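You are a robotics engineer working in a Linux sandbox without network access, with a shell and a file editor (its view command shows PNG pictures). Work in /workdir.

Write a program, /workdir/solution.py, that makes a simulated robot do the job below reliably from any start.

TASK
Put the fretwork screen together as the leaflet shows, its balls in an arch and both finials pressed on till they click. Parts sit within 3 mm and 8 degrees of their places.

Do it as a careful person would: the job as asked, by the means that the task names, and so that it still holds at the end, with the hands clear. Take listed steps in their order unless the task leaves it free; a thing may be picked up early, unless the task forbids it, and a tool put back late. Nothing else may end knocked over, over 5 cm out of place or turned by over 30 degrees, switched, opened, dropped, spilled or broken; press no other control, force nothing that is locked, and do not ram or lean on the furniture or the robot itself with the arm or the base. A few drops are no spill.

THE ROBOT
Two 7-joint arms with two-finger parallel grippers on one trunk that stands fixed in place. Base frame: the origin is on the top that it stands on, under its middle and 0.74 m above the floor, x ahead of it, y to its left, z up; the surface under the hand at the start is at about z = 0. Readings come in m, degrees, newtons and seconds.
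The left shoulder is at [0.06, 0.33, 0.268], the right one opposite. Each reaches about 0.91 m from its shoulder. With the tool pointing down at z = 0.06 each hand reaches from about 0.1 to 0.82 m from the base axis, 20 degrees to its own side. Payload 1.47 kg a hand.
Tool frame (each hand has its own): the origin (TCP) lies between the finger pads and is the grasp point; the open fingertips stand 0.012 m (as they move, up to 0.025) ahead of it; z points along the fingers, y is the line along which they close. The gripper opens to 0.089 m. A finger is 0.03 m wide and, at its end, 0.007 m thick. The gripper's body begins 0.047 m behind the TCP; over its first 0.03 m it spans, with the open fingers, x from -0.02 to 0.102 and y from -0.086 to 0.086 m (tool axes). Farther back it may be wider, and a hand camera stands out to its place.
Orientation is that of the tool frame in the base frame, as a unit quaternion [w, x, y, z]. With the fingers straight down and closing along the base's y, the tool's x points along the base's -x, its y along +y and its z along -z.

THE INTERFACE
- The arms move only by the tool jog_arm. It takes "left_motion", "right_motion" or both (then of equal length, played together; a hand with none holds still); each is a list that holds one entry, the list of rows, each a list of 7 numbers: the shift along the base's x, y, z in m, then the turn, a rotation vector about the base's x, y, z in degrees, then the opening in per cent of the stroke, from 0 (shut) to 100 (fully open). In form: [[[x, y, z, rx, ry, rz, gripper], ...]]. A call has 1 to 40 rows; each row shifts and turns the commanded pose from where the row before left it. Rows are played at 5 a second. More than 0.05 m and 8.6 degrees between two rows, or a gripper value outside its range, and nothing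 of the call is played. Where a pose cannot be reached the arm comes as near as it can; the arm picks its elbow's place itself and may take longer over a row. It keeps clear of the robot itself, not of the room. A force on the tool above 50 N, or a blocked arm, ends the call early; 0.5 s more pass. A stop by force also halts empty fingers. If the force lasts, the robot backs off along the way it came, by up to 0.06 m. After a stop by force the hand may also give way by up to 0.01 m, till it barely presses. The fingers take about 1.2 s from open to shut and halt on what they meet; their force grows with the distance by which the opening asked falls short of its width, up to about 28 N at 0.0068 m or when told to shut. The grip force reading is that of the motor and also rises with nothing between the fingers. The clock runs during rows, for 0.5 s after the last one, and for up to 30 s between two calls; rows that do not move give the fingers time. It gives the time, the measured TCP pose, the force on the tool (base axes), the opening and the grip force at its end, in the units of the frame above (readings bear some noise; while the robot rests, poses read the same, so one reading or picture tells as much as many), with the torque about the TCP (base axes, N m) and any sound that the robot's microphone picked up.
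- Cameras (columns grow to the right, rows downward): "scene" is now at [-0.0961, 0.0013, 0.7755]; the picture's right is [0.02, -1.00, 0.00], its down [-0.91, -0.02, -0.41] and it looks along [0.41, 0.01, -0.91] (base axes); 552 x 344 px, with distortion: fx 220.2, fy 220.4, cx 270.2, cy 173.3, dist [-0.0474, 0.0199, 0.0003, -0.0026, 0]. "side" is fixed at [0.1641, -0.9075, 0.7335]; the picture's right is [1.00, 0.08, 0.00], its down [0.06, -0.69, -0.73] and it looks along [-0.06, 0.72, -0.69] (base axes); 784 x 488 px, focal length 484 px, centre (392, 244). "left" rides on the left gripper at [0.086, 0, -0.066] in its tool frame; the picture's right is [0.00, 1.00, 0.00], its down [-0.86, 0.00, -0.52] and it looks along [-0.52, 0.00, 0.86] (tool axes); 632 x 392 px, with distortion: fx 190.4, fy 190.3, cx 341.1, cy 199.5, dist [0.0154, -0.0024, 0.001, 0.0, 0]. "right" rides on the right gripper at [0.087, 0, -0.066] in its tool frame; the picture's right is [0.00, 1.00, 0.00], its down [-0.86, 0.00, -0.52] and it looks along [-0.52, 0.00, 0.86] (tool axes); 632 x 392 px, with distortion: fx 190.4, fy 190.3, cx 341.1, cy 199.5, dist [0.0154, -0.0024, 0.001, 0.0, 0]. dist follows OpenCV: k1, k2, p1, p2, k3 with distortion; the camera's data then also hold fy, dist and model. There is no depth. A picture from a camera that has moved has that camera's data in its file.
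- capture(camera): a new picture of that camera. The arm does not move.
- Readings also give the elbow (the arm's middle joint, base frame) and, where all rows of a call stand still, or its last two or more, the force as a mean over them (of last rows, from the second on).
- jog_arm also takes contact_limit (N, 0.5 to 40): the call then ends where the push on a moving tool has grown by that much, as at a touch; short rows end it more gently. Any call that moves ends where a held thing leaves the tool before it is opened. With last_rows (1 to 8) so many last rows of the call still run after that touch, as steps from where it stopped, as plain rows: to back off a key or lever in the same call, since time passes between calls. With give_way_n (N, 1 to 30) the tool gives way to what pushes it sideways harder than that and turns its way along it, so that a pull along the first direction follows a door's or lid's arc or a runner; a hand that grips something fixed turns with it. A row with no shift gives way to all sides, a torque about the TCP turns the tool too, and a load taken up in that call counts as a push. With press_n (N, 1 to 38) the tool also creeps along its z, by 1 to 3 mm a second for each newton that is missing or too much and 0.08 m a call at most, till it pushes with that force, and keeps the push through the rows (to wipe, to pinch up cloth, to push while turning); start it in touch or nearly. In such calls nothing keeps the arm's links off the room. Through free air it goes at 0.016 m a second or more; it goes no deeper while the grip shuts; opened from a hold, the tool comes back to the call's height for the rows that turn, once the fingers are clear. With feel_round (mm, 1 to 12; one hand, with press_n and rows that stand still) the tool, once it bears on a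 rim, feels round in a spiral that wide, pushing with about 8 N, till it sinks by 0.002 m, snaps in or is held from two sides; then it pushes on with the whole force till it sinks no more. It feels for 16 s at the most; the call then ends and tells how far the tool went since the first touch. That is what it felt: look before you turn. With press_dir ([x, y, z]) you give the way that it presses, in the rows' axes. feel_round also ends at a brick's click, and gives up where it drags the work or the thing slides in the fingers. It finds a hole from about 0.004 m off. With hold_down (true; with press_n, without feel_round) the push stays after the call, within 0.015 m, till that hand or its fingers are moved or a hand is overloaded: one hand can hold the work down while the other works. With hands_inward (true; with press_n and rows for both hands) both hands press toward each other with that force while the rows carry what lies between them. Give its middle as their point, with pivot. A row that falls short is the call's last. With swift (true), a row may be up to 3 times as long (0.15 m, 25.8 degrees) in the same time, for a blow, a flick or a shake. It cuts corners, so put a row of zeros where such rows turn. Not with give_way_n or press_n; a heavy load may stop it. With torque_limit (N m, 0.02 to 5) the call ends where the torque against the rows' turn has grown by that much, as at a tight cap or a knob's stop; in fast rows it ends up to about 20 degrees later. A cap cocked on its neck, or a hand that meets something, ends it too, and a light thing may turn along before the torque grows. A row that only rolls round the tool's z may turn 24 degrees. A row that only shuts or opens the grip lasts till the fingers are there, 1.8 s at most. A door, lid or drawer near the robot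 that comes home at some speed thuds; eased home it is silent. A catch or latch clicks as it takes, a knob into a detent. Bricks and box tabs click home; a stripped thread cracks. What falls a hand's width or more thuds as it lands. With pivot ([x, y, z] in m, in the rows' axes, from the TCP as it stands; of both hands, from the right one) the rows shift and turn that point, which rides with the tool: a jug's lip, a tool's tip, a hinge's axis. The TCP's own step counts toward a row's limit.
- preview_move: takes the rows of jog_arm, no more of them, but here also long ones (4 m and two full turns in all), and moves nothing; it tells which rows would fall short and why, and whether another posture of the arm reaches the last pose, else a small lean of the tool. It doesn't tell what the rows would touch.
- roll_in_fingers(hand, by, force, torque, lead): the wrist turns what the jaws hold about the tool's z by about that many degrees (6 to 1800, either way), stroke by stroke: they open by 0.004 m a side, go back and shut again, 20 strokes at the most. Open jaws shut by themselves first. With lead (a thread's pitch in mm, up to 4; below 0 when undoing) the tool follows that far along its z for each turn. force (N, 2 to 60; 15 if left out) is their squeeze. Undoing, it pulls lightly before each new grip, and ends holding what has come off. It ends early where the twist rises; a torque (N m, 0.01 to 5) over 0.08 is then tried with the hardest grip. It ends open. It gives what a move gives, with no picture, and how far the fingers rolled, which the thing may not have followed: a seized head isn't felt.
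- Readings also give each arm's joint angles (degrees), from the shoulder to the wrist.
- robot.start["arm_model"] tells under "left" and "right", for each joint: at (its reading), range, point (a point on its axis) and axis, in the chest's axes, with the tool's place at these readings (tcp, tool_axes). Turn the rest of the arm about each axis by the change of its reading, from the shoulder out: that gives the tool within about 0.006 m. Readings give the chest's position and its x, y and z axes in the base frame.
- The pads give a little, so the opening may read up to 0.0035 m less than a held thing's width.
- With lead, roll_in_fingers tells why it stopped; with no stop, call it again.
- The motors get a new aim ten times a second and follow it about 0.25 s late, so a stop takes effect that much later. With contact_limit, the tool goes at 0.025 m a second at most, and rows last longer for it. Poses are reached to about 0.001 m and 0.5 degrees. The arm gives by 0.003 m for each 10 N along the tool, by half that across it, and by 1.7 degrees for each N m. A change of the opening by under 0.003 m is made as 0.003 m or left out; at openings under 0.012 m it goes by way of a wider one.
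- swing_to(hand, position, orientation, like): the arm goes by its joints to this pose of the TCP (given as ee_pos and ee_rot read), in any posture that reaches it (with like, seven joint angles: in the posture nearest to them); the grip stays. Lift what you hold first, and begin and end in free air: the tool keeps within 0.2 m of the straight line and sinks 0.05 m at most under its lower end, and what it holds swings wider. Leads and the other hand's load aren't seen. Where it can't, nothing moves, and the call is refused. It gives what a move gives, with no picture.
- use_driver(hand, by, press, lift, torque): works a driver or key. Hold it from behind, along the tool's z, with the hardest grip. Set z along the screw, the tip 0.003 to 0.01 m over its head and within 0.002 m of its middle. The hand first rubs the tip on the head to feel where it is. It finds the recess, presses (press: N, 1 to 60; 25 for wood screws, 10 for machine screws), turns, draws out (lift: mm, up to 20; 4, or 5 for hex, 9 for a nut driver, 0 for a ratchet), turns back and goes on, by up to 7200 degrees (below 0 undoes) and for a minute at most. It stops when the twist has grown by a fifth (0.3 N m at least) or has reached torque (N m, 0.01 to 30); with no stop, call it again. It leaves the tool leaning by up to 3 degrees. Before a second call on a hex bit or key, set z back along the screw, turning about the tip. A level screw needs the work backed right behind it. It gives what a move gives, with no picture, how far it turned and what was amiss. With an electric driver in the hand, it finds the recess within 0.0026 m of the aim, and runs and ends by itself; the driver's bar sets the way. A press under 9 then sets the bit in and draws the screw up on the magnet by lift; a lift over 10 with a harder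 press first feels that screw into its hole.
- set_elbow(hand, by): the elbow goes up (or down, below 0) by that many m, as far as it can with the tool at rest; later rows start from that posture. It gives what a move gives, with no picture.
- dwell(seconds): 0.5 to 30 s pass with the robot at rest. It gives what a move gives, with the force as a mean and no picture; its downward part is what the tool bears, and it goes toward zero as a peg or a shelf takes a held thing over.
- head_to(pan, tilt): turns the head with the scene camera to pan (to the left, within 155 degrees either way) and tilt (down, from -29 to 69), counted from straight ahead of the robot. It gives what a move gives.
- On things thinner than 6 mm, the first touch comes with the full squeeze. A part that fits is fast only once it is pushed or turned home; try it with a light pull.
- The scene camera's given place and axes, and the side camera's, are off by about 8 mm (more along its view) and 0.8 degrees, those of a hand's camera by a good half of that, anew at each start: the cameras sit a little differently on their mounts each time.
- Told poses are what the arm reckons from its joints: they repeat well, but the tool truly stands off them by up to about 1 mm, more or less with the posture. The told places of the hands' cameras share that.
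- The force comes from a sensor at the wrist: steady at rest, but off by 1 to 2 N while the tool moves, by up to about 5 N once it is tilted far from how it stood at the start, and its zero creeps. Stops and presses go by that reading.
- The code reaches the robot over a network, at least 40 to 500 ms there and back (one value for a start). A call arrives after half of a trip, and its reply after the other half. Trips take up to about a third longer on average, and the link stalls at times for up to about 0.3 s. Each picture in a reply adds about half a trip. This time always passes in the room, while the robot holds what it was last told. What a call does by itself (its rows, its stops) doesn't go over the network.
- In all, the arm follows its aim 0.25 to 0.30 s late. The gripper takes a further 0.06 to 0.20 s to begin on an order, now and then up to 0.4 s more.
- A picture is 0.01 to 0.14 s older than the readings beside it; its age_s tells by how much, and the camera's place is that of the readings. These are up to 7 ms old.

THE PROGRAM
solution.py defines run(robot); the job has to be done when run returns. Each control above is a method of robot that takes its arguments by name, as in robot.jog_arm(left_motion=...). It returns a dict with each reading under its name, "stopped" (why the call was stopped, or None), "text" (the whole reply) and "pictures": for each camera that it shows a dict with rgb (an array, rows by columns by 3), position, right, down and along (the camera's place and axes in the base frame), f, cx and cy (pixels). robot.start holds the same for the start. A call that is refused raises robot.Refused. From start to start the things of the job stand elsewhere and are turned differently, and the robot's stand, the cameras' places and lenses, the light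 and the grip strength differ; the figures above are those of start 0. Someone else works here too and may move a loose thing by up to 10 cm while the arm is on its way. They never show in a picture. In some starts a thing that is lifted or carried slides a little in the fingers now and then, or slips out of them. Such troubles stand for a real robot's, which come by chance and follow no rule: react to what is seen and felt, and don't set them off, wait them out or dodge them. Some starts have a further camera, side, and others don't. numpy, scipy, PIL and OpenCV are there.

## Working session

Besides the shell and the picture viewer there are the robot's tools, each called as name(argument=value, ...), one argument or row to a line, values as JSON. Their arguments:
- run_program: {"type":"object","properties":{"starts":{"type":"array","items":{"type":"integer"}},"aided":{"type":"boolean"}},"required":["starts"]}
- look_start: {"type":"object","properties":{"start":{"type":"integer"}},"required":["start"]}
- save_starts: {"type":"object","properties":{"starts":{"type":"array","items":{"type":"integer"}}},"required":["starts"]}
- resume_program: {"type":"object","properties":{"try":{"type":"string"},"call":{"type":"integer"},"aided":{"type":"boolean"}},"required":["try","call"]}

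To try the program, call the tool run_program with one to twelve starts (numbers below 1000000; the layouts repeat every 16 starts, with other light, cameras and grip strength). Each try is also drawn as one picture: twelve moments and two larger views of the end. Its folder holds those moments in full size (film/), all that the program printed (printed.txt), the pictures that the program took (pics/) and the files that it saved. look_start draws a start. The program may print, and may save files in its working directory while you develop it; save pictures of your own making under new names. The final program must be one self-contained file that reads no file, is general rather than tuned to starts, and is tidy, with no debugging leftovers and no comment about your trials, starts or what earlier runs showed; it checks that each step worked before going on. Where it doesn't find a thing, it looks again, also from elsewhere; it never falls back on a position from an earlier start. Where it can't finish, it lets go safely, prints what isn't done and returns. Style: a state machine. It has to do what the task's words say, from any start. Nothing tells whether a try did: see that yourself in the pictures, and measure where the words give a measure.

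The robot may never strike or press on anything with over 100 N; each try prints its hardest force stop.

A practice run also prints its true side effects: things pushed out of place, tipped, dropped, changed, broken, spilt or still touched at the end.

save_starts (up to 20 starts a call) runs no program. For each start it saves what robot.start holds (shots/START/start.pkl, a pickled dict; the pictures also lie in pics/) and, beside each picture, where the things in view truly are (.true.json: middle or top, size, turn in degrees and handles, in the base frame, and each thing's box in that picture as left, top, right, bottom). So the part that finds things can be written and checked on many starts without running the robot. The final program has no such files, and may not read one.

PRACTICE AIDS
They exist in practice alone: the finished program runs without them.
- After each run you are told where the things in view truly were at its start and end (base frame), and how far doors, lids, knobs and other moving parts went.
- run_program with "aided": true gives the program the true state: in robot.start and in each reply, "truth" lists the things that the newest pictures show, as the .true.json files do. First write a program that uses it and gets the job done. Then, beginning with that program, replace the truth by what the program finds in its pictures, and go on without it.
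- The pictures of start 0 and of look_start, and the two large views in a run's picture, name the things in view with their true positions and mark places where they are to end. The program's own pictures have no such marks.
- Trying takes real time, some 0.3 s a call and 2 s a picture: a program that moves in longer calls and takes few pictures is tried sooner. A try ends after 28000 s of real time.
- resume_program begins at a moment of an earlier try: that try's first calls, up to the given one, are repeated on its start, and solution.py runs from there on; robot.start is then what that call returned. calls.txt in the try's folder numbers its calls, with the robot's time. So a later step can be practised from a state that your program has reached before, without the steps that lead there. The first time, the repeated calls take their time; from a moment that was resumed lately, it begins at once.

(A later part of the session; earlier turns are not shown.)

```bash
cd /workdir; cat src/20_shapes.py src/30_vision.py
```

```text
# ----------------------------------------------------------------------------- what things look like

SMOOTH, SHARP, HOLE = range(3)


def ring(count):
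    return heading(np.arange(count) * 360 / count)


def edge_rows(points, first, second, kind):
    """Edge samples: a point, the normals of the two faces that meet there, the kind of edge."""
    points, first, second = np.broadcast_arrays(points, first, second)
    return np.concatenate([points, first, second, np.full(points.shape[:-1] + (1,), kind)], -1).reshape(-1, 10)


class Turned:
    """A round piece; its profile is a list of (radius, height) in mm, from the foot up."""

    def __init__(self, profile, spacing=0.003):
        self.profile = np.array(profile, float) / 1000
        corners = np.vstack([[0, self.profile[0, 1]], self.profile, [0, self.profile[-1, 1]]])
        normals = unit(np.diff(corners, axis=0)) @ [[0, -1], [1, 0]]
        spokes, before, after = (heading(np.arange(36) * 10.0 + offset) for offset in (0, -5, 5))
        rows = []
        for a, b, (out, up) in zip(corners[1:], corners[2:-1], normals[1:]):
            n = max(1, round(np.linalg.norm(b - a) / spacing))
            rows += [edge_rows(r * spokes + z * Z, out * before + up * Z, out * after + up * Z, SMOOTH)
                     for r, z in a + np.outer((np.arange(n) + 0.5) / n, b - a) if out > 0.05]
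        for (r, z), a, b in zip(self.profile, normals, normals[1:]):
            if a[0] * b[1] - a[1] * b[0] > 0.01:
                spokes = ring(round(9 * r / spacing))
                rows.append(edge_rows(r * spokes + z * Z, a[0] * spokes + a[1] * Z, b[0] * spokes + b[1] * Z,
                                      SHARP if a @ b < 0.6 else SMOOTH))
        self.edges = np.vstack(rows)

    def depth(self, points):
        r, z = self.profile.T
        side = np.interp(points[..., 2], z + 1e-9 * np.arange(len(z)), r) - np.hypot(points[..., 0], points[..., 1])
        return np.minimum(side, np.minimum(points[..., 2] - z[0], z[-1] - points[..., 2]))


class Squared:
    """A box on the shape's axis, in mm; the edges round its foot may be left out."""

    def __init__(self, length, width, low, high, spacing=0.004, foot=True):
        self.half, self.centre = np.array([length, width, high - low]) / 2000, Z * (low + high) / 2000
        rows = []
        for (a, b, along), s, t in itertools.product(((X, Y, Z), (X, Z, Y), (Y, Z, X)), (-1, 1), (-1, 1)):
            if foot or t * b[2] >= 0:
                n = max(2, round(2 * self.half @ along / spacing))
                places = s * a + t * b + np.outer((2 * np.arange(n) + 1) / n - 1, along)
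                rows.append(edge_rows(self.centre + places * self.half, s * a, t * b, SHARP))
        self.edges = np.vstack(rows)

    def depth(self, points):
        return (self.half - np.abs(points - self.centre)).min(-1)


def round_hole(x, height, radius, face=1):
    """The rim, in mm, of a hole in an upper (1) or lower (-1) face."""
    spokes = ring(20)
    return edge_rows(([x, 0, height] + radius * spokes) / 1000, face * Z, -spokes, HOLE)


def square_hole(x, height, width):
    return np.vstack([edge_rows(([x, 0, height] + width * (out / 2 + np.outer(np.linspace(-0.38, 0.38, 6), np.cross(Z, out)))) / 1000,
                                Z, -out, HOLE) for out in ring(4)])


class Shape:
    """A thing's edges and bulk in its own frame, whose origin is the middle of its foot."""

    def __init__(self, colour, pieces, holes=(), boxes=None):
        self.colour, self.pieces = colour, pieces
        edges = np.vstack([piece.edges for piece in pieces])
        buried = self.depth(edges[:, :3] + 0.0007 * unit(edges[:, 3:6] + edges[:, 6:9])) > 1e-4
        self.edges = np.vstack([edges[~buried], *holes])
        self.low, self.high = edges[:, :3].min(0), edges[:, :3].max(0)
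        self.middle = (self.low + self.high) / 2
        self.boxes = boxes or [(pose(self.middle), self.high - self.low, 0)]

    def depth(self, points):
        return np.max([piece.depth(points) for piece in self.pieces], 0)

    def centred(self, middle, axis, across=X):
        """The pose with this middle and axis."""
        return axis_pose(middle - unit(axis) * self.middle[2], axis, across)

    def solids(self, T, margin=0.0):
        return [Solid(T @ place, size, radius + margin) for place, size, radius in self.boxes]

    def spheres(self):
        """Spheres that cover the thing, for carrying it clear of others."""
        spheres = []
        for place, size, radius in self.boxes:
            cell = max(min(size), radius)
            counts = np.maximum(np.ceil(np.array(size) / cell - 0.01), 1) + (np.array(size) > 0) * (radius > 0)
            spans = np.array(size) / 2 - (0 if radius else cell / 2)
            spheres += [(*apply(place, centre), radius or 0.75 * cell)
                        for centre in itertools.product(*(np.linspace(-s, s, int(n)) for s, n in zip(spans, counts)))]
        return np.array(spheres)

    def outline(self, eye):
        """Edge points seen from eye, their outward normals across the line of sight, their kinds.

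        Of the kinds, SMOOTH now stands for the silhouette and SHARP for creases within it."""
        points, first, second, kinds = self.edges[:, :3], self.edges[:, 3:6], self.edges[:, 6:9], self.edges[:, 9]
        sight = unit(eye - points)
        a, b = (first * sight).sum(1), (second * sight).sum(1)
        crease = (kinds == SHARP) & (a > 0.15) & (b > 0.15)
        seen = np.flatnonzero(np.where(kinds == HOLE, a > 0.25, crease | (a * b < 0)))
        steps = np.array([0.002, 0.004, 0.007, 0.011, 0.016, 0.024, 0.036, 0.055, 0.08])
        behind = self.depth(points[seen] + steps[:, None, None] * sight[seen]).max(0) > 3e-4
        seen = seen[~behind | (kinds[seen] == HOLE)]
        first, second, kinds = first[seen], second[seen], kinds[seen]
        normals = unit(np.cross(np.cross(first, second), sight[seen]))
        outward = np.where(kinds[:, None] == HOLE, -second, first + second)
        normals *= np.where((normals * outward).sum(1) < 0, -1, 1)[:, None]
        return points[seen], normals, np.where(kinds == HOLE, HOLE, np.where(crease[seen], SHARP, SMOOTH))


def stick(low, high, radius):
    """A round obstacle on a shape's axis, in mm."""
    return pose(Z * (low + high) / 2000), (0, 0, (high - low) / 1000), radius / 1000


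def spindle_shape(shoulder):
    """shoulder: the height of the collar that carries the ball."""
    belly = 24 + 0.3 * (shoulder - 32)
    return Shape('red', [Turned([(4.8, 0), (6, 1.2), (6, 19), (10, 19), (10, 24), (8, 24), (9, belly), (7.6, shoulder - 8),
                                 (10, shoulder - 4.5), (10, shoulder), (6, shoulder), (6, 149), (3, 157)])],
                 boxes=[stick(26, shoulder - 6, 10.5), stick(5, 152, 6)])


TENON = 0.019
SPINDLE_HOLES = (-100, -50, 0, 50, 100)
POST_HOLES = (-155, 155)
SHOULDERS = {'low spindle': 45, 'middle spindle': 71, 'high spindle': 96}
PEGS = [(x, 35, 12) for x in (-90, -30, 30, 90)] + [(x, -35, 12) for x in (-75, 0, 75)]
LEAFLET_SLOPE = 62
SHAPES = {
    **{name: spindle_shape(shoulder) for name, shoulder in SHOULDERS.items()},
    'post': Shape('red', [Squared(16, 16, 0, 19), Squared(28, 28, 19, 144), Turned([(6, 144), (6, 168), (3, 176)])],
                  boxes=[(pose(0.0815 * Z), (0.028, 0.028, 0.125), 0), stick(8, 12, 9), stick(144, 171, 6)]),
    'ball': Shape('pale', [Turned([(np.sqrt(17.5 ** 2 - z ** 2), 16 + z) for z in 17.5 * np.sin(np.linspace(-1.154, 1.154, 13))])],
                  [round_hole(0, 32, 7), round_hole(0, 0, 7, -1)], [stick(16, 16, 17.5)]),
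    'finial': Shape('pale', [Turned([(12.2, 0), (13, 15), (12.4, 17), (12.5, 23), (11.1, 29), (8.1, 35), (2.5, 40)])],
                    [round_hole(0, 0, 6.5, -1)], [stick(10, 27, 13.5)]),
    'bottom rail': Shape('red', [Squared(360, 36, 0, 26, 0.008, foot=False)],
                         [round_hole(x, 24.5, 6.4) for x in SPINDLE_HOLES] + [square_hole(x, 25, 16.7) for x in POST_HOLES]),
    'top rail': Shape('red', [Squared(360, 36, 0, 18, 0.008)], [round_hole(x, 16, 6.5) for x in SPINDLE_HOLES + POST_HOLES]),
    'jig': Shape('pale', [Squared(270, 78, 0, 12, 0.02)],
                 boxes=[(pose(0.006 * Z), size, 0) for size in ((0.27, 0.078, 0.012), (0.4, 0.036, 0.012))]),
    'peg': Shape('pale', [Turned([(4, 0), (4, 10)], 0.002)], boxes=[stick(0, 7, 4)]),
    'block': Shape('pale', [Squared(240, 150, 0, 26, 0.01)]),
    'board': Shape('pale', [Squared(260, 140, 0, 12, 0.01)]),
    'leaflet': Shape('plain', [Squared(420, 297, -1, 0, 0.02, foot=False)], boxes=[(pose(-0.06 * Z), (0.42, 0.3, 0.12), 0)]),
}


# ----------------------------------------------------------------------------- pictures

def ramp(values, low, high):
    return np.clip((values - low) / (high - low), 0, 1)


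def camera_pose(picture):
    axes = np.column_stack([picture['right'], picture['down'], picture['along']])
    return pose(picture['position'], Rotation.from_matrix(axes).as_matrix())


def twist_pose(twist):
    return pose(twist[:3], Rotation.from_rotvec(twist[3:]).as_matrix())


def hues(rgb):
    """Two colour ratios that do not change with brightness: red to green, green to blue."""
    return -np.diff(np.log(cv2.GaussianBlur(rgb.astype(np.float32), (0, 0), 0.8) + 6), axis=-1)


def sample(image, pixels):
    """Image values at pixel positions, zero outside."""
    flat = pixels.reshape(-1, 2).astype(np.float32)
    padded = np.resize(flat, (len(flat) // 512 + 1, 512, 2))
    values = cv2.remap(image, padded, None, cv2.INTER_LINEAR).reshape((-1,) + image.shape[2:])
    return values[:len(flat)].reshape(pixels.shape[:-1] + image.shape[2:])


class View:
    """A picture with its camera, its colours judged against the table's, and what the robot hides in it."""

    def __init__(self, picture, T, wobble):
        self.rgb, self.T, self.wobble = np.asarray(picture['rgb']), T, np.array(wobble)
        self.focal = np.array([picture['f'], picture.get('fy', picture['f'])])
        self.centre = np.array([picture['cx'], picture['cy']])
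        self.lens = picture.get('dist', [0] * 5)
        self.robot = np.full(self.rgb.shape[:2], 9.0, np.float32)
        self.colours, self.masks, self.flows = None, {}, {}

    @property
    def eye(self):
        return self.T[:3, 3]

    def rigid(self, frame=np.eye(4)):
        """The same picture with its camera taken as exact, and given in another frame."""
        view = copy.copy(self)
        view.T, view.wobble = inverse(frame) @ self.T, np.full(2, 1e-3)
        return view

    def pixels(self, seen):
        """Pixel positions of points given in the camera's frame."""
        x, y = np.moveaxis(seen[..., :2] / np.maximum(seen[..., 2:], 1e-3), -1, 0)
        r2, (k1, k2, p1, p2, k3) = np.minimum(x * x + y * y, 6), self.lens
        gain = 1 + r2 * (k1 + r2 * (k2 + r2 * k3))
        return np.stack([x * gain + 2 * p1 * x * y + p2 * (r2 + 2 * x * x),
                         y * gain + 2 * p2 * x * y + p1 * (r2 + 2 * y * y)], -1) * self.focal + self.centre

    def project(self, points):
        """Pixel positions of points, and whether they are in the picture and not behind the robot."""
        seen = apply(inverse(self.T), points)
        pixels = self.pixels(seen)
        return pixels, self.shows(seen, pixels)

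    def shows(self, seen, pixels):
        inside = np.all((pixels > 2) & (pixels < np.array(self.robot.shape[::-1]) - 3), -1) & (seen[..., 2] > 0.02)
        column, row = np.moveaxis(np.rint(pixels * inside[..., None]).astype(int), -1, 0)
        return inside & (self.robot[row, column] > np.linalg.norm(seen, axis=-1) - 0.002)

    def hide(self, spheres):
        """Note what lies behind the spheres."""
        centres = apply(inverse(self.T), spheres[:, :3])
        ranges = np.linalg.norm(centres, axis=1)
        for i in np.argsort(-ranges):
            if centres[i, 2] > spheres[i, 3] * 1.1 + 0.1 * ranges[i]:
                radius = spheres[i, 3] / np.sqrt(1 - (spheres[i, 3] / ranges[i]) ** 2)
                rim = self.pixels(apply(axis_pose(centres[i], centres[i]), radius * ring(12)))
                cv2.fillConvexPoly(self.robot, np.rint(np.clip(rim, -3000, 3000)).astype(np.int32), float(ranges[i]))
        self.robot = cv2.erode(self.robot, np.ones((3, 3), np.uint8))

    def table_colour(self):
        """The commonest light colour on the table before the robot, and on how many pixels that rests."""
        pixels, shown = self.project(np.stack(np.meshgrid(np.arange(0, 0.5, 0.008), np.arange(-0.5, 0.5, 0.008), [0]), -1))
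        rgb = sample(cv2.GaussianBlur(self.rgb.astype(np.float32), (0, 0), 1.5), pixels[shown])
        rgb = rgb[rgb.max(1, initial=0) < 235]
        if len(rgb) < 100:
            return np.zeros(2), 0
        ratios = -np.diff(np.log(rgb[rgb.mean(1) > 0.6 * np.percentile(rgb.mean(1), 80)] + 6))
        white = np.percentile(ratios, 30, axis=0)
        for _ in range(4):
            alike = np.linalg.norm((ratios - white) / [0.04, 0.08], axis=1) < 1
            white = np.median(ratios[alike], 0) if alike.any() else white
        return white, int(alike.sum())

    def balance(self, white):
        """Sort the picture's colours, given the table's."""
        redder, yellower = np.moveaxis(hues(self.rgb) - white.astype(np.float32), -1, 0)
        wall = ramp(yellower - 2 * redder, 0.14, 0.24) * ramp(yellower, 0.2, 0.3)
        red = ramp(redder, 0.22, 0.34)
        glaring = ramp(cv2.blur(self.rgb.max(-1).astype(np.float32), (3, 3)), 215, 240) * ramp(yellower, 0.02, 0.09)
        tinted, rest = np.maximum(ramp(redder + 0.3 * yellower, 0.08, 0.15), glaring), (1 - red) * (1 - wall)
        self.masks = {'red': red, 'wall': wall, 'pale': tinted * rest, 'plain': (1 - tinted) * rest}
        rgb = self.rgb * np.exp([-white[0], 0, white[1]]) / np.percentile(self.rgb[..., 1], 80)
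        self.colours = cv2.GaussianBlur((rgb @ np.array([[0.33, 1.4, 0], [0.34, -1.4, 1.0], [0.33, 0, -1.0]])).astype(np.float32), (0, 0), 0.6)

    def flow(self, blur):
        """The direction of the edges round each pixel as a doubled angle, of length 1 at clear edges."""
        if blur not in self.flows:
            dx, dy = (cv2.Sobel(self.colours, cv2.CV_32F, *order, scale=0.125) for order in ((1, 0), (0, 1)))
            xx, xy, yy = ((a * b).sum(-1) for a, b in ((dx, dx), (dx, dy), (dy, dy)))
            flow = np.dstack([xx - yy, 2 * xy]) / (cv2.GaussianBlur(xx + yy, (0, 0), 1.0) + 0.025 ** 2)[..., None]
            self.flows[blur] = cv2.GaussianBlur(np.clip(flow, -1.2, 1.2), (0, 0), blur)
        return self.flows[blur]

    def edges(self, shape, T, solids=()):
        """The visible edge points of a shape at a pose in the camera's frame, with their pixels and normals."""
        eye = inverse(T)[:3, 3]
        points, normals, kinds = shape.outline(eye)
        seen, planes = apply(T, points), normals @ T[:3, :3].T
        pixels = self.pixels(seen)
        keep = self.shows(seen, pixels)
        if len(solids):
            keep &= ~hidden(self.eye, apply(self.T, seen), solids)
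        return seen[keep], pixels[keep], unit(planes[keep, :2]), kinds[keep]

    def match(self, colour, pixels, normals, kinds, reach):
        """How far along its normal the picture has each edge, in pixels, and how clear it is there."""
        offsets = np.arange(-np.ceil(reach.max()) - 2, np.ceil(reach.max()) + 2.1, 0.5)
        places = pixels[:, None] + offsets[:, None] * normals[:, None]
        colours, own = sample(self.colours, places), sample(self.masks[colour], places)
        change = colours[:, 5:-3] - colours[:, 3:-5]
        within, beyond, offsets = own[:, :-8], own[:, 8:], offsets[4:-4]
        gate = np.select([kinds[:, None] == HOLE, kinds[:, None] == SHARP],
                         [np.where(change[..., 0] > 0, 1.0, 0.15), 0.1 + 0.6 * within * beyond],
                         (0.15 + 0.85 * within) * (1 - 0.4 * beyond))
        strength = np.linalg.norm(change, axis=-1)
        peaks = (strength[:, 1:-1] >= strength[:, :-2]) & (strength[:, 1:-1] > strength[:, 2:])
        merit = peaks * (np.sqrt(strength) * gate * np.exp(-0.7 * (offsets / reach[:, None]) ** 2)
                         * (np.abs(offsets) <= reach[:, None]))[:, 1:-1]
        rows, best = np.arange(len(pixels)), merit.argmax(1) + 1
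        before, peak, after = (strength[rows, best + i] for i in (-1, 0, 1))
        shift = np.clip(0.25 * (before - after) / np.minimum(before - 2 * peak + after, -1e-6), -0.5, 0.5)
        return offsets[best] + shift, (merit.max(1) > 0) * ramp(peak, 0.015, 0.06) * np.minimum(1.6 * gate[rows, best], 1)


def hidden(eye, points, solids):
    """Which points one of the solids hides from the eye."""
    blocked = np.zeros(len(points), bool)
    if len(points):
        low, high = np.minimum(points.min(0), eye), np.maximum(points.max(0), eye)
        ends = points + 0.003 * unit(eye - points)
        for solid in solids:
            if np.all(low < solid.high) and np.all(high > solid.low):
                start, half = (eye - solid.T[:3, 3]) @ solid.T[:3, :3], solid.half + 0.9 * solid.radius
                way = (ends - eye) @ solid.T[:3, :3] + 1e-12
                a, b = (-half - start) / way, (half - start) / way
                blocked |= np.maximum(np.minimum(a, b).max(1), 0) < np.minimum(np.maximum(a, b).min(1), 1)
    return blocked


class Fit:
    """The pose at which a shape's edges best meet those in some views.

    spread: how far the pose may be off, three shifts in mm and three turns in degrees about the pivot.
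    mount: the same for a camera mount that all the views share.  Each view may also wobble on its own."""

    def __init__(self, shape, T, views, spread, reach=0.004, solids=(), pivot=None, mount=(1e-3,) * 6):
        self.shape, self.views, self.solids, self.first = shape, views, solids, T
        self.pivot = apply(T, shape.middle) if pivot is None else pivot
        scale = np.repeat([1e-3, np.pi / 180], 3)
        spreads = np.concatenate([spread * scale, mount * scale] + [np.repeat(v.wobble, 3) * scale for v in views])
        self.state = np.zeros(len(spreads))
        for share in (1, 1, 0.6, 0.4, 0.25, 0.1, 0.1):
            self.solve(reach * share, spreads)
        self.mount = twist_pose(self.state[6:12])
        self.judge()

    @property
    def T(self):
        return shifted(twist_pose(self.state[:6]) @ shifted(self.first, -self.pivot), self.pivot)

    def camera(self, i):
        return self.views[i].T @ twist_pose(self.state[6:12] + self.state[12 + 6 * i:18 + 6 * i])

    def edges(self, i):
        return self.views[i].edges(self.shape, inverse(self.camera(i)) @ self.T, self.solids)

    def solve(self, reach, spreads):
        matches = []
        for i, view in enumerate(self.views):
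            seen, pixels, normals, kinds = self.edges(i)
            if len(seen) > 3:
                gain = view.focal[0] / seen[:, 2]
                span = np.clip(reach * gain, 2, 16)
                offsets, trust = view.match(self.shape.colour, pixels, normals, kinds, span)
                pull = gain[:, None] * np.column_stack([normals, -(normals * seen[:, :2]).sum(1) / seen[:, 2]])
                camera, J = self.camera(i), np.zeros((len(seen), len(spreads)))
                J[:, :3] = pull @ camera[:3, :3].T
                J[:, 3:6] = np.cross(apply(camera, seen) - self.pivot - self.state[:3], J[:, :3])
                J[:, 6:12] = J[:, 12 + 6 * i:18 + 6 * i] = -np.hstack([pull, np.cross(seen, pull)])
                matches.append((J * spreads, offsets, trust, span))
        if matches:
            J, offsets, trust, span = (np.concatenate(column) for column in zip(*matches))
            step = np.zeros(len(spreads))
            for width in (1.0, 0.5, 0.3, 0.25):
                weights = trust / (1 + ((offsets - J @ step) / (width * span)) ** 2) ** 2
                step = np.linalg.solve(J.T * weights @ J + np.eye(len(step)), J.T * weights @ offsets - self.state / spreads)
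            self.state += step * spreads

    def judge(self):
        """seen: how many edge points show; quality: their share that the pictures bear out."""
        self.seen, borne = 0, 0.0
        for i, view in enumerate(self.views):
            _, pixels, normals, kinds = self.edges(i)
            pixels, normals, kinds = (a[kinds != SHARP] for a in (pixels, normals, kinds))
            if len(pixels) > 3:
                offsets, trust = view.match(self.shape.colour, pixels, normals, kinds, np.full(len(pixels), 2.0))
                aligned = ramp((sample(view.flow(0.6), pixels + offsets[:, None] * normals) * doubled(normals)).sum(1), 0.1, 0.5)
                self.seen += len(pixels)
                borne += (trust * aligned * ramp(np.abs(offsets), 1.5, 0.7)).sum()
        self.quality = borne / max(self.seen, 20)


def doubled(normals):
    x, y = np.moveaxis(normals, -1, 0)
    return np.stack([x * x - y * y, 2 * x * y], -1)
```

```bash
cd /workdir; cat dev/build.py dev/rec.py dev/main.py dev/data.py dev/viz.py dev/world.py dev/slides.py dev/mont.py; ls runs | tail -30
```

```text
import glob,re,sys
def source(dev=True,extra=(),upto=None):
    out=[]
    for f in sorted(glob.glob('/workdir/src/*.py')):
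        if upto and f.split('/')[-1][:2]>upto: continue
        out.append(open(f).read())
    s=''.join(out)
    if not dev:
        s=re.sub(r'(?ms)^[ ]*# DEV<.*?# DEV>\n','',s); s=re.sub(r'(?m)^.*# DEV\n','',s)
    return s+''.join('\n'+open(e).read() for e in extra)
def load(extra=(),upto=None):
    import types
    src=source(True,extra,upto); open('/workdir/tmp/_sol.py','w').write(src)
    m=types.ModuleType('sol'); exec(compile(src,'/workdir/tmp/_sol.py','exec'),m.__dict__); return m
if __name__=='__main__':
    a=sys.argv[1:]
    final='final' in a
    open('/workdir/solution.py','w').write(source(not final,[x for x in a if x.endswith('.py')]))


# DEV<
import pickle, time, traceback, builtins
_out = None


def print(*a, **k):
    global _out
    _out = _out or open('out.txt', 'w')
    builtins.print(*a, file=_out, flush=True)


class Recorder:
    def __init__(self, robot):
        self.robot, self.start, self.Refused, self.log = robot, robot.start, robot.Refused, []
        self.log.append(('start', {}, self.pack(robot.start)))

    def pack(self, reply):
        reply = dict(reply)
        if reply.get('pictures'):
            reply['pictures'] = {c: {**p, 'rgb': cv2.imencode('.png', np.asarray(p['rgb']))[1]} for c, p in reply['pictures'].items()}
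        return reply

    def __getattr__(self, name):
        def call(**kw):
            try:
                reply = getattr(self.robot, name)(**kw)
            except self.Refused as e:
                self.log.append((name, kw, str(e)))
                raise
            self.log.append((name, kw, self.pack(reply)))
            return reply
        return call

    def note(self, *a):
        self.log.append(('note', a, None))

    def save(self):
        pickle.dump(self.log, open('log.pkl', 'wb'))
# DEV>


def run(robot):
    robot = Recorder(robot)
    job = Job(robot)
    try:
        job.run()
    except Exception:
        builtins.print("CRASH", traceback.format_exc()[-80:])
        print(traceback.format_exc())
    print('end', job.body.readings['clock'])
    robot.save()
from viz import *
import glob
def replay(S,run):
    """-> body, head view, {side:[views]}, truth list"""
    log=loadlog(run); bench=S.Bench(); b=S.Body(Fake(log),bench); views={'left':[],'right':[],'scene':[]}; truth={}
    for c in ('scene','left','right'): b.view(c,b.robot.start['pictures'][c])
    for n,kw,r in log:
        if n=='note' or isinstance(r,str): continue
        for t in r.get('truth',[]) or []:
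            truth[(t['name'],tuple(np.round(t['centre'],2)))]=t
        if n=='start': continue
        if n=='capture':
            c=kw['camera']; pic=unpack(r)['pictures'][c]
            if c=='scene': views[c].append(b.view(c,pic))
            else:
                h=b.hands[c=='right']; b.robot.capture=lambda camera:{'pictures':{camera:pic}}; views[c].append(h.look())
        else: b.readings.update(r)
    return b,views,list(truth.values())
def runs(pat): return sorted(glob.glob('/workdir/runs/'+pat),key=lambda s:int(s.split('start')[-1])%16)
def coarse_rail(S,head):
    rails=[T for _,T in S.plank_poses([head],'red',S.SHAPES['top rail'].high,2)]
    return max(rails,key=lambda T:S.colour_map([head],'pale',S.apply(T,S.lattice((-.1,.1,.01),(-.03,.031,.06),.01))).mean())
def calibrate(S,h,views,rail,n=4):
    shape=S.SHAPES['bottom rail']; vs=views[:n]
    for v in views: v.T=v.told; v.wobble=np.array((3,.3))
    T=S.plank_poses(vs,'red',shape.high,1,near=rail[:3,3],radius=.032)[0][1]
    f=S.Fit(shape,T,vs,(8,8,.3,.1,.1,3),reach=.012,mount=(5,5,5,.6,.6,.6))
    for v in vs: v.T=v.told@f.mount; v.wobble=np.array((.5,.1))
    g=S.Fit(shape,f.T,vs,(8,8,.3,.1,.1,3),reach=.004,mount=(5,5,5,.6,.6,.6))
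    h.correction=f.mount@g.mount
    for v in views: v.T=v.told@h.correction; v.wobble=np.array((.6,.1))
    return g
def prepared(S,run):
    b,views,truth=replay(S,run); rail=coarse_rail(S,views['scene'][0]); fits={}
    for h in b.hands: fits[h.side]=calibrate(S,h,views[h.side],rail)
    return b,views,truth,fits
def rectify(view,o,u,v,ur,vr,res):
    us=np.arange(ur[0],ur[1],res); vs=np.arange(vr[1],vr[0],-res)
    G=np.array(o)+us[None,:,None]*np.array(u)+vs[:,None,None]*np.array(v)
    px,ok=view.project(G)
    return cv2.remap(np.ascontiguousarray(view.rgb[...,::-1]),px[...,0].astype(np.float32),px[...,1].astype(np.float32),cv2.INTER_CUBIC)
def gridded(im,ur,vr,res,grid=0.005):
    im=(255*(im/max(np.percentile(im,99),1)).clip(0,1)**0.7).astype(np.uint8); ov=im.copy()
    for k in range(-100,100):
        t=k*grid; r=int(round((vr[1]-t)/res)); c=int(round((t-ur[0])/res))
        cv2.line(ov,(0,r),(9999,r),(255,0,0),1); cv2.line(ov,(c,0),(c,9999),(255,0,0),1)
        if k%2==0: cv2.putText(im,'%g'%round(t*1000,1),(0,r),0,.35,(255,255,255))
    return cv2.addWeighted(im,.8,ov,.2,0)
def events(S,run):
    """yields dicts for each note('fit',...) with the last view"""
    log=loadlog(run); bench=S.Bench(); b=S.Body(Fake(log),bench); view=None; n=0; truth=[]; early={'left':[],'right':[]}
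    for c in ('scene','left','right'): b.view(c,b.robot.start['pictures'][c])
    has=any(x[0]=='note' and x[1][0]=='correction' for x in log) and int(run.split('/')[-1][:3])>20
    for name,kw,r in log[1:]:
        if name=='note':
            if kw[0]=='correction' and has: b.hands[kw[1]=='right'].correction=kw[2]
            if kw[0]=='fit':
                if callable(view): view=view()
                yield dict(tag=kw[1],kind=kw[2],T=kw[3],extra=kw[4:],view=view,call=n,truth=truth,body=b,hand=h)
            continue
        n+=1
        if isinstance(r,str): continue
        if name=='capture':
            c=kw['camera']; truth=r.get('truth',[])
            if c=='scene': head=b.view(c,unpack(r)['pictures'][c]); continue
            h=b.hands[c=='right']; pic=unpack(r)['pictures'][c]; b.robot.capture=lambda camera,pic=pic:{'pictures':{camera:pic}}; view=h.look()
            if not has:
                early[c].append(view)
                if len(early[c])==4: calibrate(S,h,early[c],coarse_rail(S,head))
        else: b.readings.update(r)
def show_event(S,e,size=330,margin=20,T=None):
    v=e['view']; _,px,n,k=v.edges(S.SHAPES[e['kind']],S.inverse(v.T)@(e['T'] if T is None else T))
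    im=overlay(v,[(px,k)],size,margin); cv2.putText(im,'%d %s'%(e['call'],e['tag']),(2,12),0,.45,(255,255,255)); return im
def true_of(S,e):
    m=S.apply(e['T'],S.SHAPES[e['kind']].middle)
    ts=[t for t in e['truth'] if e['kind'] in t['name']]
    return min(ts,key=lambda t:np.linalg.norm(m-t['centre'])) if ts else None
def survey_views(S,run):
    """views of the survey of a full run, with the logged corrections"""
    log=loadlog(run); bench=S.Bench(); b=S.Body(Fake(log),bench); views=[]; truth={}
    for c in ('scene','left','right'): b.view(c,b.robot.start['pictures'][c])
    for x in log:
        if x[0]=='note' and x[1][0]=='correction': b.hands[x[1][1]=='right'].correction=x[1][2]; b.hands[x[1][1]=='right'].wobble=(.6,.1)
    for t in b.robot.start.get('truth',[]): truth[(t['name'],tuple(np.round(t['centre'],2)))]=t
    for n,kw,r in log[1:]:
        if n=='note':
            if kw[0] in('fit','surveyed'): break
            continue
        if isinstance(r,str): continue
        for t in r.get('truth',[]) or []: truth[(t['name'],tuple(np.round(t['centre'],2)))]=t
        if n=='capture':
            c=kw['camera']; pic=unpack(r)['pictures'][c]
            if c=='scene': head=b.view(c,pic)
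            else:
                h=b.hands[c=='right']; b.robot.capture=lambda camera:{'pictures':{camera:pic}}; views.append(h.look())
        else: b.readings.update(r)
    return b,head,views,list(truth.values())
import sys,json,cv2,numpy as np,pickle
sys.path.insert(0,'/workdir/dev')
import build
from mont import mont
np.set_printoptions(suppress=True,precision=4,linewidth=200)
def loadpic(p):
    d=json.load(open(p+'.json')); d['rgb']=np.ascontiguousarray(cv2.imread(p+'.png')[...,::-1]); return d
def overlay(view,items,size=480,margin=25,crop=True):
    """items: list of (pixels,kinds)"""
    px=np.vstack([p for p,k in items]) if items else np.zeros((0,2))
    H,W=view.rgb.shape[:2]
    if crop and len(px): x0,y0=np.maximum(px.min(0)-margin,0).astype(int); x1,y1=np.minimum(px.max(0)+margin,[W,H]).astype(int)
    else: x0,y0,x1,y1=0,0,W,H
    s=size/max(x1-x0,y1-y0)
    im=cv2.resize(np.ascontiguousarray(view.rgb[y0:y1,x0:x1,::-1]),None,fx=s,fy=s,interpolation=cv2.INTER_CUBIC)
    im=(255*(im/max(np.percentile(im,99),1)).clip(0,1)**0.8).astype(np.uint8)
    for p,k in items:
        for (u,v),kk in zip(p,k):
            cv2.circle(im,(int(((u-x0+.5)*s-.5)*16),int(((v-y0+.5)*s-.5)*16)),16,[(0,255,0),(255,128,0),(0,255,255)][int(kk)],-1,cv2.LINE_AA,4)
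    return im
def showfit(f,size=480,margin=25):
    out=[]
    for i,v in enumerate(f.views):
        _,px,n,k=f.edges(i)
        if len(px)>3: out.append(overlay(v,[(px,k)],size,margin))
    return out
def unpack(r):
    if isinstance(r,dict) and r.get('pictures'):
        r=dict(r); r['pictures']={c:{**p,'rgb':cv2.imdecode(p['rgb'],1)} for c,p in r['pictures'].items()}
    return r
def loadlog(run):
    import glob
    d=glob.glob('/workdir/runs/%03d_*'%int(run))[0] if str(run).isdigit() else run
    return pickle.load(open(d+'/log.pkl','rb'))
class Fake:
    class Refused(Exception): pass
    def __init__(s,log): s.start=unpack(log[0][2])
from data import *
import json
def truth_of(s):
    t={}
    for f in glob.glob(f'/workdir/shots/{s}/pics/*.true.json')+glob.glob(f'/workdir/shots/{s+16}/pics/*.true.json'):
        d=json.load(open(f)); d=d if isinstance(d,list) else d.get('things',d)
        for x in d: t[(x['name'],tuple(round(c,2) for c in x['centre']))]=x
    return list(t.values())
def surveyed(S,run):
    cache='/workdir/tmp/bench_%s.pkl'%run.split('/')[-1]
    import os
    if os.path.exists(cache):
        log=loadlog(run); B=S.Bench(); b=S.Body(Fake(log),B)
        for n,kw,r in log:
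            if isinstance(r,dict) and n not in('capture','start'): b.readings.update(r)
        things,B.edges=pickle.load(open(cache,'rb')); B.things=[S.Thing(*t) for t in things]
    else:
        b,views,truth,fits=prepared(S,run); vs=views['left']+views['right']; head=views['scene'][0]; B=b.hands[0].bench
        B.put('bottom rail',fits['left'].T); B.put('jig',fits['left'].T)
        B.edges=[(e,w,.025) for e,w in S.table_edges([head])]
        B.put('leaflet',S.leaflet_pose(head)[1]); B.refine_leaflet(vs)
        B.find_uprights(vs); B.find_block(vs); B.find_plank('top rail',vs); B.find_plank('board',vs); B.find_pegs(vs); B.find_small_parts(vs)
        pickle.dump(([(t.kind,t.T) for t in B.things],B.edges),open(cache,'wb'))
    B.surveyed=True
    for h in b.hands: h.rail=B.rail.T
    return b,B
import sys; sys.path.insert(0,'/workdir/dev')
from data import *
S=build.load()
for run in runs(sys.argv[1]):
    log=[x for x in loadlog(run) if x[0]!='note']; last=dict(log[0][2]); truth=[]; held={}
    def T(side): return S.pose(last[side+'_ee_pos'],S.Rotation.from_quat(np.roll(last[side+'_ee_rot'],-1)).as_matrix())
    print(run)
    for i,(n,kw,r) in enumerate(log):
        if isinstance(r,str): continue
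        if n=='capture':
            truth=r.get('truth',[])
            for s,(name,c0,i0,out) in held.items():
                ts=[t for t in truth if t['name']==name]
                if ts:
                    t=min(ts,key=lambda t:np.linalg.norm(S.apply(T(s),c0)-t['centre']))
                    out.append((1000*(S.apply(S.inverse(T(s)),t['centre'])-c0)).round().astype(int).tolist())
            continue
        before=dict(last); last.update(r)
        for s in('left','right'):
            holding=last[s+'_grasp_force']>10 and last[s+'_finger_gap']>.006
            if holding and s not in held and truth:
                t=min(truth,key=lambda t:np.linalg.norm(np.array(t['centre'])+[0,0,.045*(t['tilt']<20 and t['size'][2]>.1)]-last[s+'_ee_pos']))
                held[s]=(t['name'],S.apply(S.inverse(T(s)),t['centre']),i,[])
            if not holding and s in held:
                name,c0,i0,out=held.pop(s)
                if len(sys.argv)>2 or not out or np.abs(out).max()>2: print('  ',i0,i,s,name,(1000*c0).round(),out[:6],r.get('stopped') or '')
import cv2,sys,numpy as np
def mont(ims,cols,out=None):
    h=max(i.shape[0] for i in ims); w=max(i.shape[1] for i in ims)
    ims=[cv2.copyMakeBorder(i,0,h-i.shape[0],0,w-i.shape[1],cv2.BORDER_CONSTANT) for i in ims]
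    while len(ims)%cols: ims.append(np.zeros_like(ims[0]))
    m=np.vstack([np.hstack(ims[i:i+cols]) for i in range(0,len(ims),cols)])
    if out: cv2.imwrite(out,m)
    return m
if __name__=='__main__':
    # mont.py out cols scale file[:x0,y0,x1,y1] ...
    out,cols,sc=sys.argv[1],int(sys.argv[2]),float(sys.argv[3]); ims=[]
    for a in sys.argv[4:]:
        f,*c=a.split(':'); im=cv2.imread(f)
        if c: x0,y0,x1,y1=map(int,c[0].split(',')); im=im[y0:y1,x0:x1]
        im=cv2.resize(im,None,fx=sc,fy=sc,interpolation=cv2.INTER_CUBIC if sc>1 else cv2.INTER_AREA)
        cv2.putText(im,f.split('/')[-1][:-4],(4,14),0,0.45,(0,0,255),1); ims.append(im)
    mont(ims,cols,out)
009_start0
009_start1
009_start2
009_start21
009_start23
009_start3
009_start4
009_start6
010_start0
010_start6
011_start2
011_start9
012_start1
012_start10
012_start14
012_start9
013_start14
014_start14
015_start14
016_start14
017_start14
018_start0
018_start3
018_start5
018_start8
019_start0
019_start3
019_start5
019_start8
020_start0
```

```bash
cd /workdir; grep -h "upright" runs/01[289]_*/out.txt | awk '{print}' | sed 's/np.float64//g' | awk 'NR%3==0' | head -40; cat tmp/balls.py; cat dev/xlib.py | head -60; cat dev/e8.py
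```

```text
   upright high spindle [0.2739 0.2047] [(0.53), (0.57), (0.73), (0.06)] 4
   upright post [0.3724 0.3576] [(0.13), (0.12), (0.13), (0.7)] 82
   upright middle spindle [0.2767 0.3812] [(0.62), (0.76), (0.64), (0.07)] 1
   upright middle spindle [0.2968 0.4376] [(0.59), (0.72), (0.62), (0.06)] 3
   upright low spindle [0.2679 0.3049] [(0.75), (0.67), (0.56), (0.08)] 88
   upright low spindle [0.3159 0.37  ] [(0.77), (0.69), (0.59), (0.08)] 88
   upright middle spindle [0.2031 0.407 ] [(0.66), (0.78), (0.66), (0.1)] 86
   upright post [0.378  0.2016] [(0.14), (0.15), (0.16), (0.75)] 75
   upright middle spindle [0.3485 0.3804] [(0.66), (0.8), (0.65), (0.08)] 0
   upright post [0.2875 0.3427] [(0.12), (0.12), (0.12), (0.58)] 8
   upright post [0.2665 0.4912] [(0.13), (0.12), (0.09), (0.54)] 9
   upright low spindle [0.1828 0.2545] [(0.78), (0.69), (0.57), (0.07)] 89
   upright middle spindle [0.1682 0.3737] [(0.62), (0.77), (0.64), (0.06)] 87
   upright high spindle [0.1899 0.1948] [(0.58), (0.62), (0.77), (0.06)] 1
   upright middle spindle [0.2706 0.3369] [(0.63), (0.78), (0.67), (0.06)] 89
   upright post [0.3135 0.1602] [(0.13), (0.15), (0.17), (0.61)] 79
   upright low spindle [0.284 0.481] [(0.66), (0.6), (0.5), (0.06)] 89
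   upright middle spindle [0.2033 0.4742] [(0.55), (0.67), (0.58), (0.08)] 2
   upright low spindle [0.2058 0.3769] [(0.74), (0.67), (0.57), (0.07)] 89
   upright middle spindle [0.1976 0.4366] [(0.59), (0.73), (0.62), (0.07)] 88
   upright middle spindle [0.189  0.4963] [(0.6), (0.77), (0.64), (0.07)] 88
   upright low spindle [0.1826 0.2544] [(0.78), (0.69), (0.57), (0.06)] 87
   upright post [0.2631 0.2178] [(0.12), (0.12), (0.14), (0.64)] 8
   upright high spindle [0.1898 0.1949] [(0.59), (0.63), (0.78), (0.06)] 3
   upright low spindle [0.248  0.2185] [(0.77), (0.68), (0.56), (0.09)] 1
   upright middle spindle [0.2702 0.3371] [(0.62), (0.77), (0.66), (0.06)] 89
   upright post [0.3415 0.3078] [(0.12), (0.1), (0.1), (0.68)] 79
   upright low spindle [ 0.3121 -0.0528] [(0.18), (0.14), (0.15), (0.15)] 0
   upright low spindle [0.3153 0.1921] [(0.29), (0.24), (0.17), (0.31)] 0
   upright low spindle [0.3149 0.191 ] [(0.28), (0.21), (0.16), (0.3)] 0
   upright middle spindle [0.2706 0.3371] [(0.59), (0.81), (0.65), (0.05)] 3
   upright low spindle [0.31   0.1215] [(0.29), (0.26), (0.21), (0.24)] 90
   upright low spindle [0.3102 0.1212] [(0.29), (0.26), (0.23), (0.25)] 0
   upright low spindle [0.3102 0.1213] [(0.3), (0.27), (0.22), (0.25)] 90
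   upright low spindle [0.3102 0.1207] [(0.3), (0.27), (0.23), (0.24)] 90
   upright low spindle [0.2311 0.4208] [(0.67), (0.62), (0.54), (0.06)] 88
   upright middle spindle [0.2037 0.474 ] [(0.54), (0.67), (0.56), (0.07)] 2
   upright middle spindle [0.1758 0.5282] [(0.65), (0.75), (0.64), (0.05)] 90
   upright post [0.2635 0.1195] [(0.23), (0.21), (0.18), (0.08)] 89
   upright post [0.2631 0.1224] [(0.28), (0.26), (0.2), (0.14)] 13
import sys; sys.path.insert(0,'/workdir/dev')
from data import *
S=build.load()
out=[]
for run in runs('019_start[08]')+runs('012_start14'):
    for e in events(S,run):
        if e['tag']=='hold' and e['kind'] in('ball','finial'):
            t=true_of(S,e); v=e['view']
            out.append(dict(run=run[-10:],call=e['call'],kind=e['kind'],view=v.rigid(v.tool),prior=S.inverse(v.tool)@e['extra'][0],true=S.apply(S.inverse(v.tool),t['centre']),tilt=t['tilt'],tool=v.tool))
pickle.dump([{**o,'view':o['view'].__dict__} for o in out],open('tmp/balls.pkl','wb'))
ims=[]
for o in out:
    v=o['view']; px=v.project(o['true'])[0].astype(int); im=cv2.resize(v.rgb[px[1]-45:px[1]+45,px[0]-45:px[0]+45,::-1],None,fx=2.4,fy=2.4,interpolation=cv2.INTER_CUBIC)
    cv2.putText(im,'%s %d'%(o['run'][-2:],o['call']),(2,12),0,.45,(255,255,255)); ims.append(im)
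cv2.imwrite('tmp/o.png',mont(ims,6)); print(len(out))
import numpy as np, time, pickle
from scipy.spatial.transform import Rotation as Rot
np.set_printoptions(suppress=True,precision=4,linewidth=200)
def q2R(q): return Rot.from_quat([q[1],q[2],q[3],q[0]]).as_matrix()
def R2q(R):
    x,y,z,w=Rot.from_matrix(R).as_quat(); return [float(w),float(x),float(y),float(z)]
def rv(v): return Rot.from_rotvec(np.radians(v)).as_matrix()
DOWN=np.diag([-1.,1,-1])
def ori(yaw=0,pitch=0,roll=0):
    # pitch>0: fingers point forward (away from the camera side)
    return rv([0,0,yaw])@rv([0,-pitch,0])@rv([roll,0,0])@DOWN
class X:
    def __init__(s,robot):
        s.r=robot; s.last=robot.start; s.g={'left':100,'right':100}; s.log=[]; s.cmd={h:s.pose(h) for h in s.g}; s.n=0
    def pose(s,h): return np.array(s.last[h+'_ee_pos']),q2R(s.last[h+'_ee_rot'])
    def rows(s,h,p,R,g=None,step=0.04,ang=8):
        p0,R0=s.cmd[h]
        if p is None: p=p0
        if R is None: R=R0
        d=np.array(p)-p0; w=np.degrees(Rot.from_matrix(R@R0.T).as_rotvec())
        n=max(1,int(np.ceil(max(np.linalg.norm(d)/step,np.linalg.norm(w)/ang)-1e-9)))
        if g is not None: s.g[h]=g
        s.cmd[h]=(np.array(p,float),R)
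        return [[*map(float,d/n),*map(float,w/n),float(s.g[h])]]*n
    def note(s,tag,r):
        s.last=r; s.log.append((tag,{k:v for k,v in r.items() if k!='pictures'}))
        return r
    def show(s,tag,h,r):
        pp,RR=s.pose(h); p,R=s.cmd[h]
        known=('clock','left_','right_','chest','head','truth','pictures','text','stopped','left joints allow','right joints allow')
        print(s.n,tag,h,'t',r['clock'],'stop',r['stopped'],'pos',pp,'err',np.round((pp-p)*1000,1),np.round(np.degrees(Rot.from_matrix(RR@R.T).as_rotvec()),1),'F',r[h+'_wrist_force'],'T',r[h+'_torque'],'gap',r[h+'_finger_gap'],r[h+'_grasp_force'],'q',np.round(r[h+'_joint angles']).astype(int).tolist(),{k:v for k,v in r.items() if not k.startswith(known)})
    def move(s,h,p=None,R=None,g=None,step=0.04,ang=8,extra=0,**kw):
        rows=s.rows(h,p,R,g,step,ang)+[[0,0,0,0,0,0,s.g[h]]]*extra
        while rows:
            r=s.note('move',s.r.jog_arm(**{h+'_motion':[rows[:40]]},**kw)); s.n+=1; rows=rows[40:]
            s.show('move',h,r)
            if r['stopped'] or 'press_n' in kw: s.cmd[h]=s.pose(h); break
        return r
    def by(s,h,d,**kw): return s.move(h,s.cmd[h][0]+np.array(d),**kw)
    def swing(s,h,p,R,like=None):
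        try: r=s.note('swing',s.r.swing_to(hand=h,position=list(map(float,p)),orientation=R2q(R),**({'like':list(map(float,like))} if like is not None else {})))
        except s.r.Refused as e: s.n+=1; print('refused',e); return None
        s.n+=1; s.cmd[h]=(np.array(p,float),R); s.show('swing',h,r); return r
    def cap(s,c):
        r=s.r.capture(camera=c); s.n+=1; print(s.n,'cap',c); s.log.append(('cap',c,{k:v for k,v in s.last.items() if k!='pictures'},r)); return r
    def save(s): pickle.dump(s.log,open('log.pkl','wb'))
    def truth(s,name):
        return [t for t in s.cap('scene')['truth'] if name in t['name']]
def campose(cpos,look,up):
    """tool pose that puts the hand camera at cpos looking along look; picture's up ~ up"""
    a=np.array(look,float); a/=np.linalg.norm(a); d=-np.array(up,float); d-=a*(d@a); d/=np.linalg.norm(d); r=np.cross(d,a)
    C=np.array([[0,1,0],[-.856,0,-.517],[-.517,0,.856]]).T
    R=np.array([r,d,a]).T@C.T
    R=Rot.from_matrix(R).as_matrix()
    return np.array(cpos)-R@np.array([.0865,0,-.066]),R
def run(robot):
    h='left'; last=robot.start
    def play(rows,**kw):
        nonlocal last
        last=robot.jog_arm(left_motion=[[[*map(float,r),0.] for r in rows]],**kw); return last
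    def pos(): return np.array(last['left_ee_pos'])
    R0=q2R([0.0,0.992,-0.125,0.0]); 
    def goto(p):
        for _ in range(3):
            d=p-pos(); w=np.degrees(Rot.from_matrix(R0@q2R(last['left_ee_rot']).T).as_rotvec())
            if np.linalg.norm(d)<.0004 and np.linalg.norm(w)<.24: break
            play([np.r_[d,w],np.zeros(6)])
    f=open('out.txt','w')
    for dy in (0,-1.5,1.5):
        for dx in (-4,-3,-2,-1,0,1,2,3,4):
            p=np.array([0.1917+dx/1000,-0.1+dy/1000,0.167]); goto(p); a=pos(); w=np.degrees(Rot.from_matrix(q2R(last['left_ee_rot'])@R0.T).as_rotvec())
            r=play([[0,0,-.002,0,0,0]]*10,contact_limit=14)
            w2=np.degrees(Rot.from_matrix(q2R(last['left_ee_rot'])@R0.T).as_rotvec())
            print(dx,dy,'start',(1000*(a-p)).round(1),w.round(1),'end',(1000*(pos()-p)).round(1),w2.round(1),bool(r['stopped']),r['left_wrist_force'],r['left_torque'],file=f,flush=True)
            play([[0,0,(0.167-pos()[2])/3,0,0,0]]*3)
```

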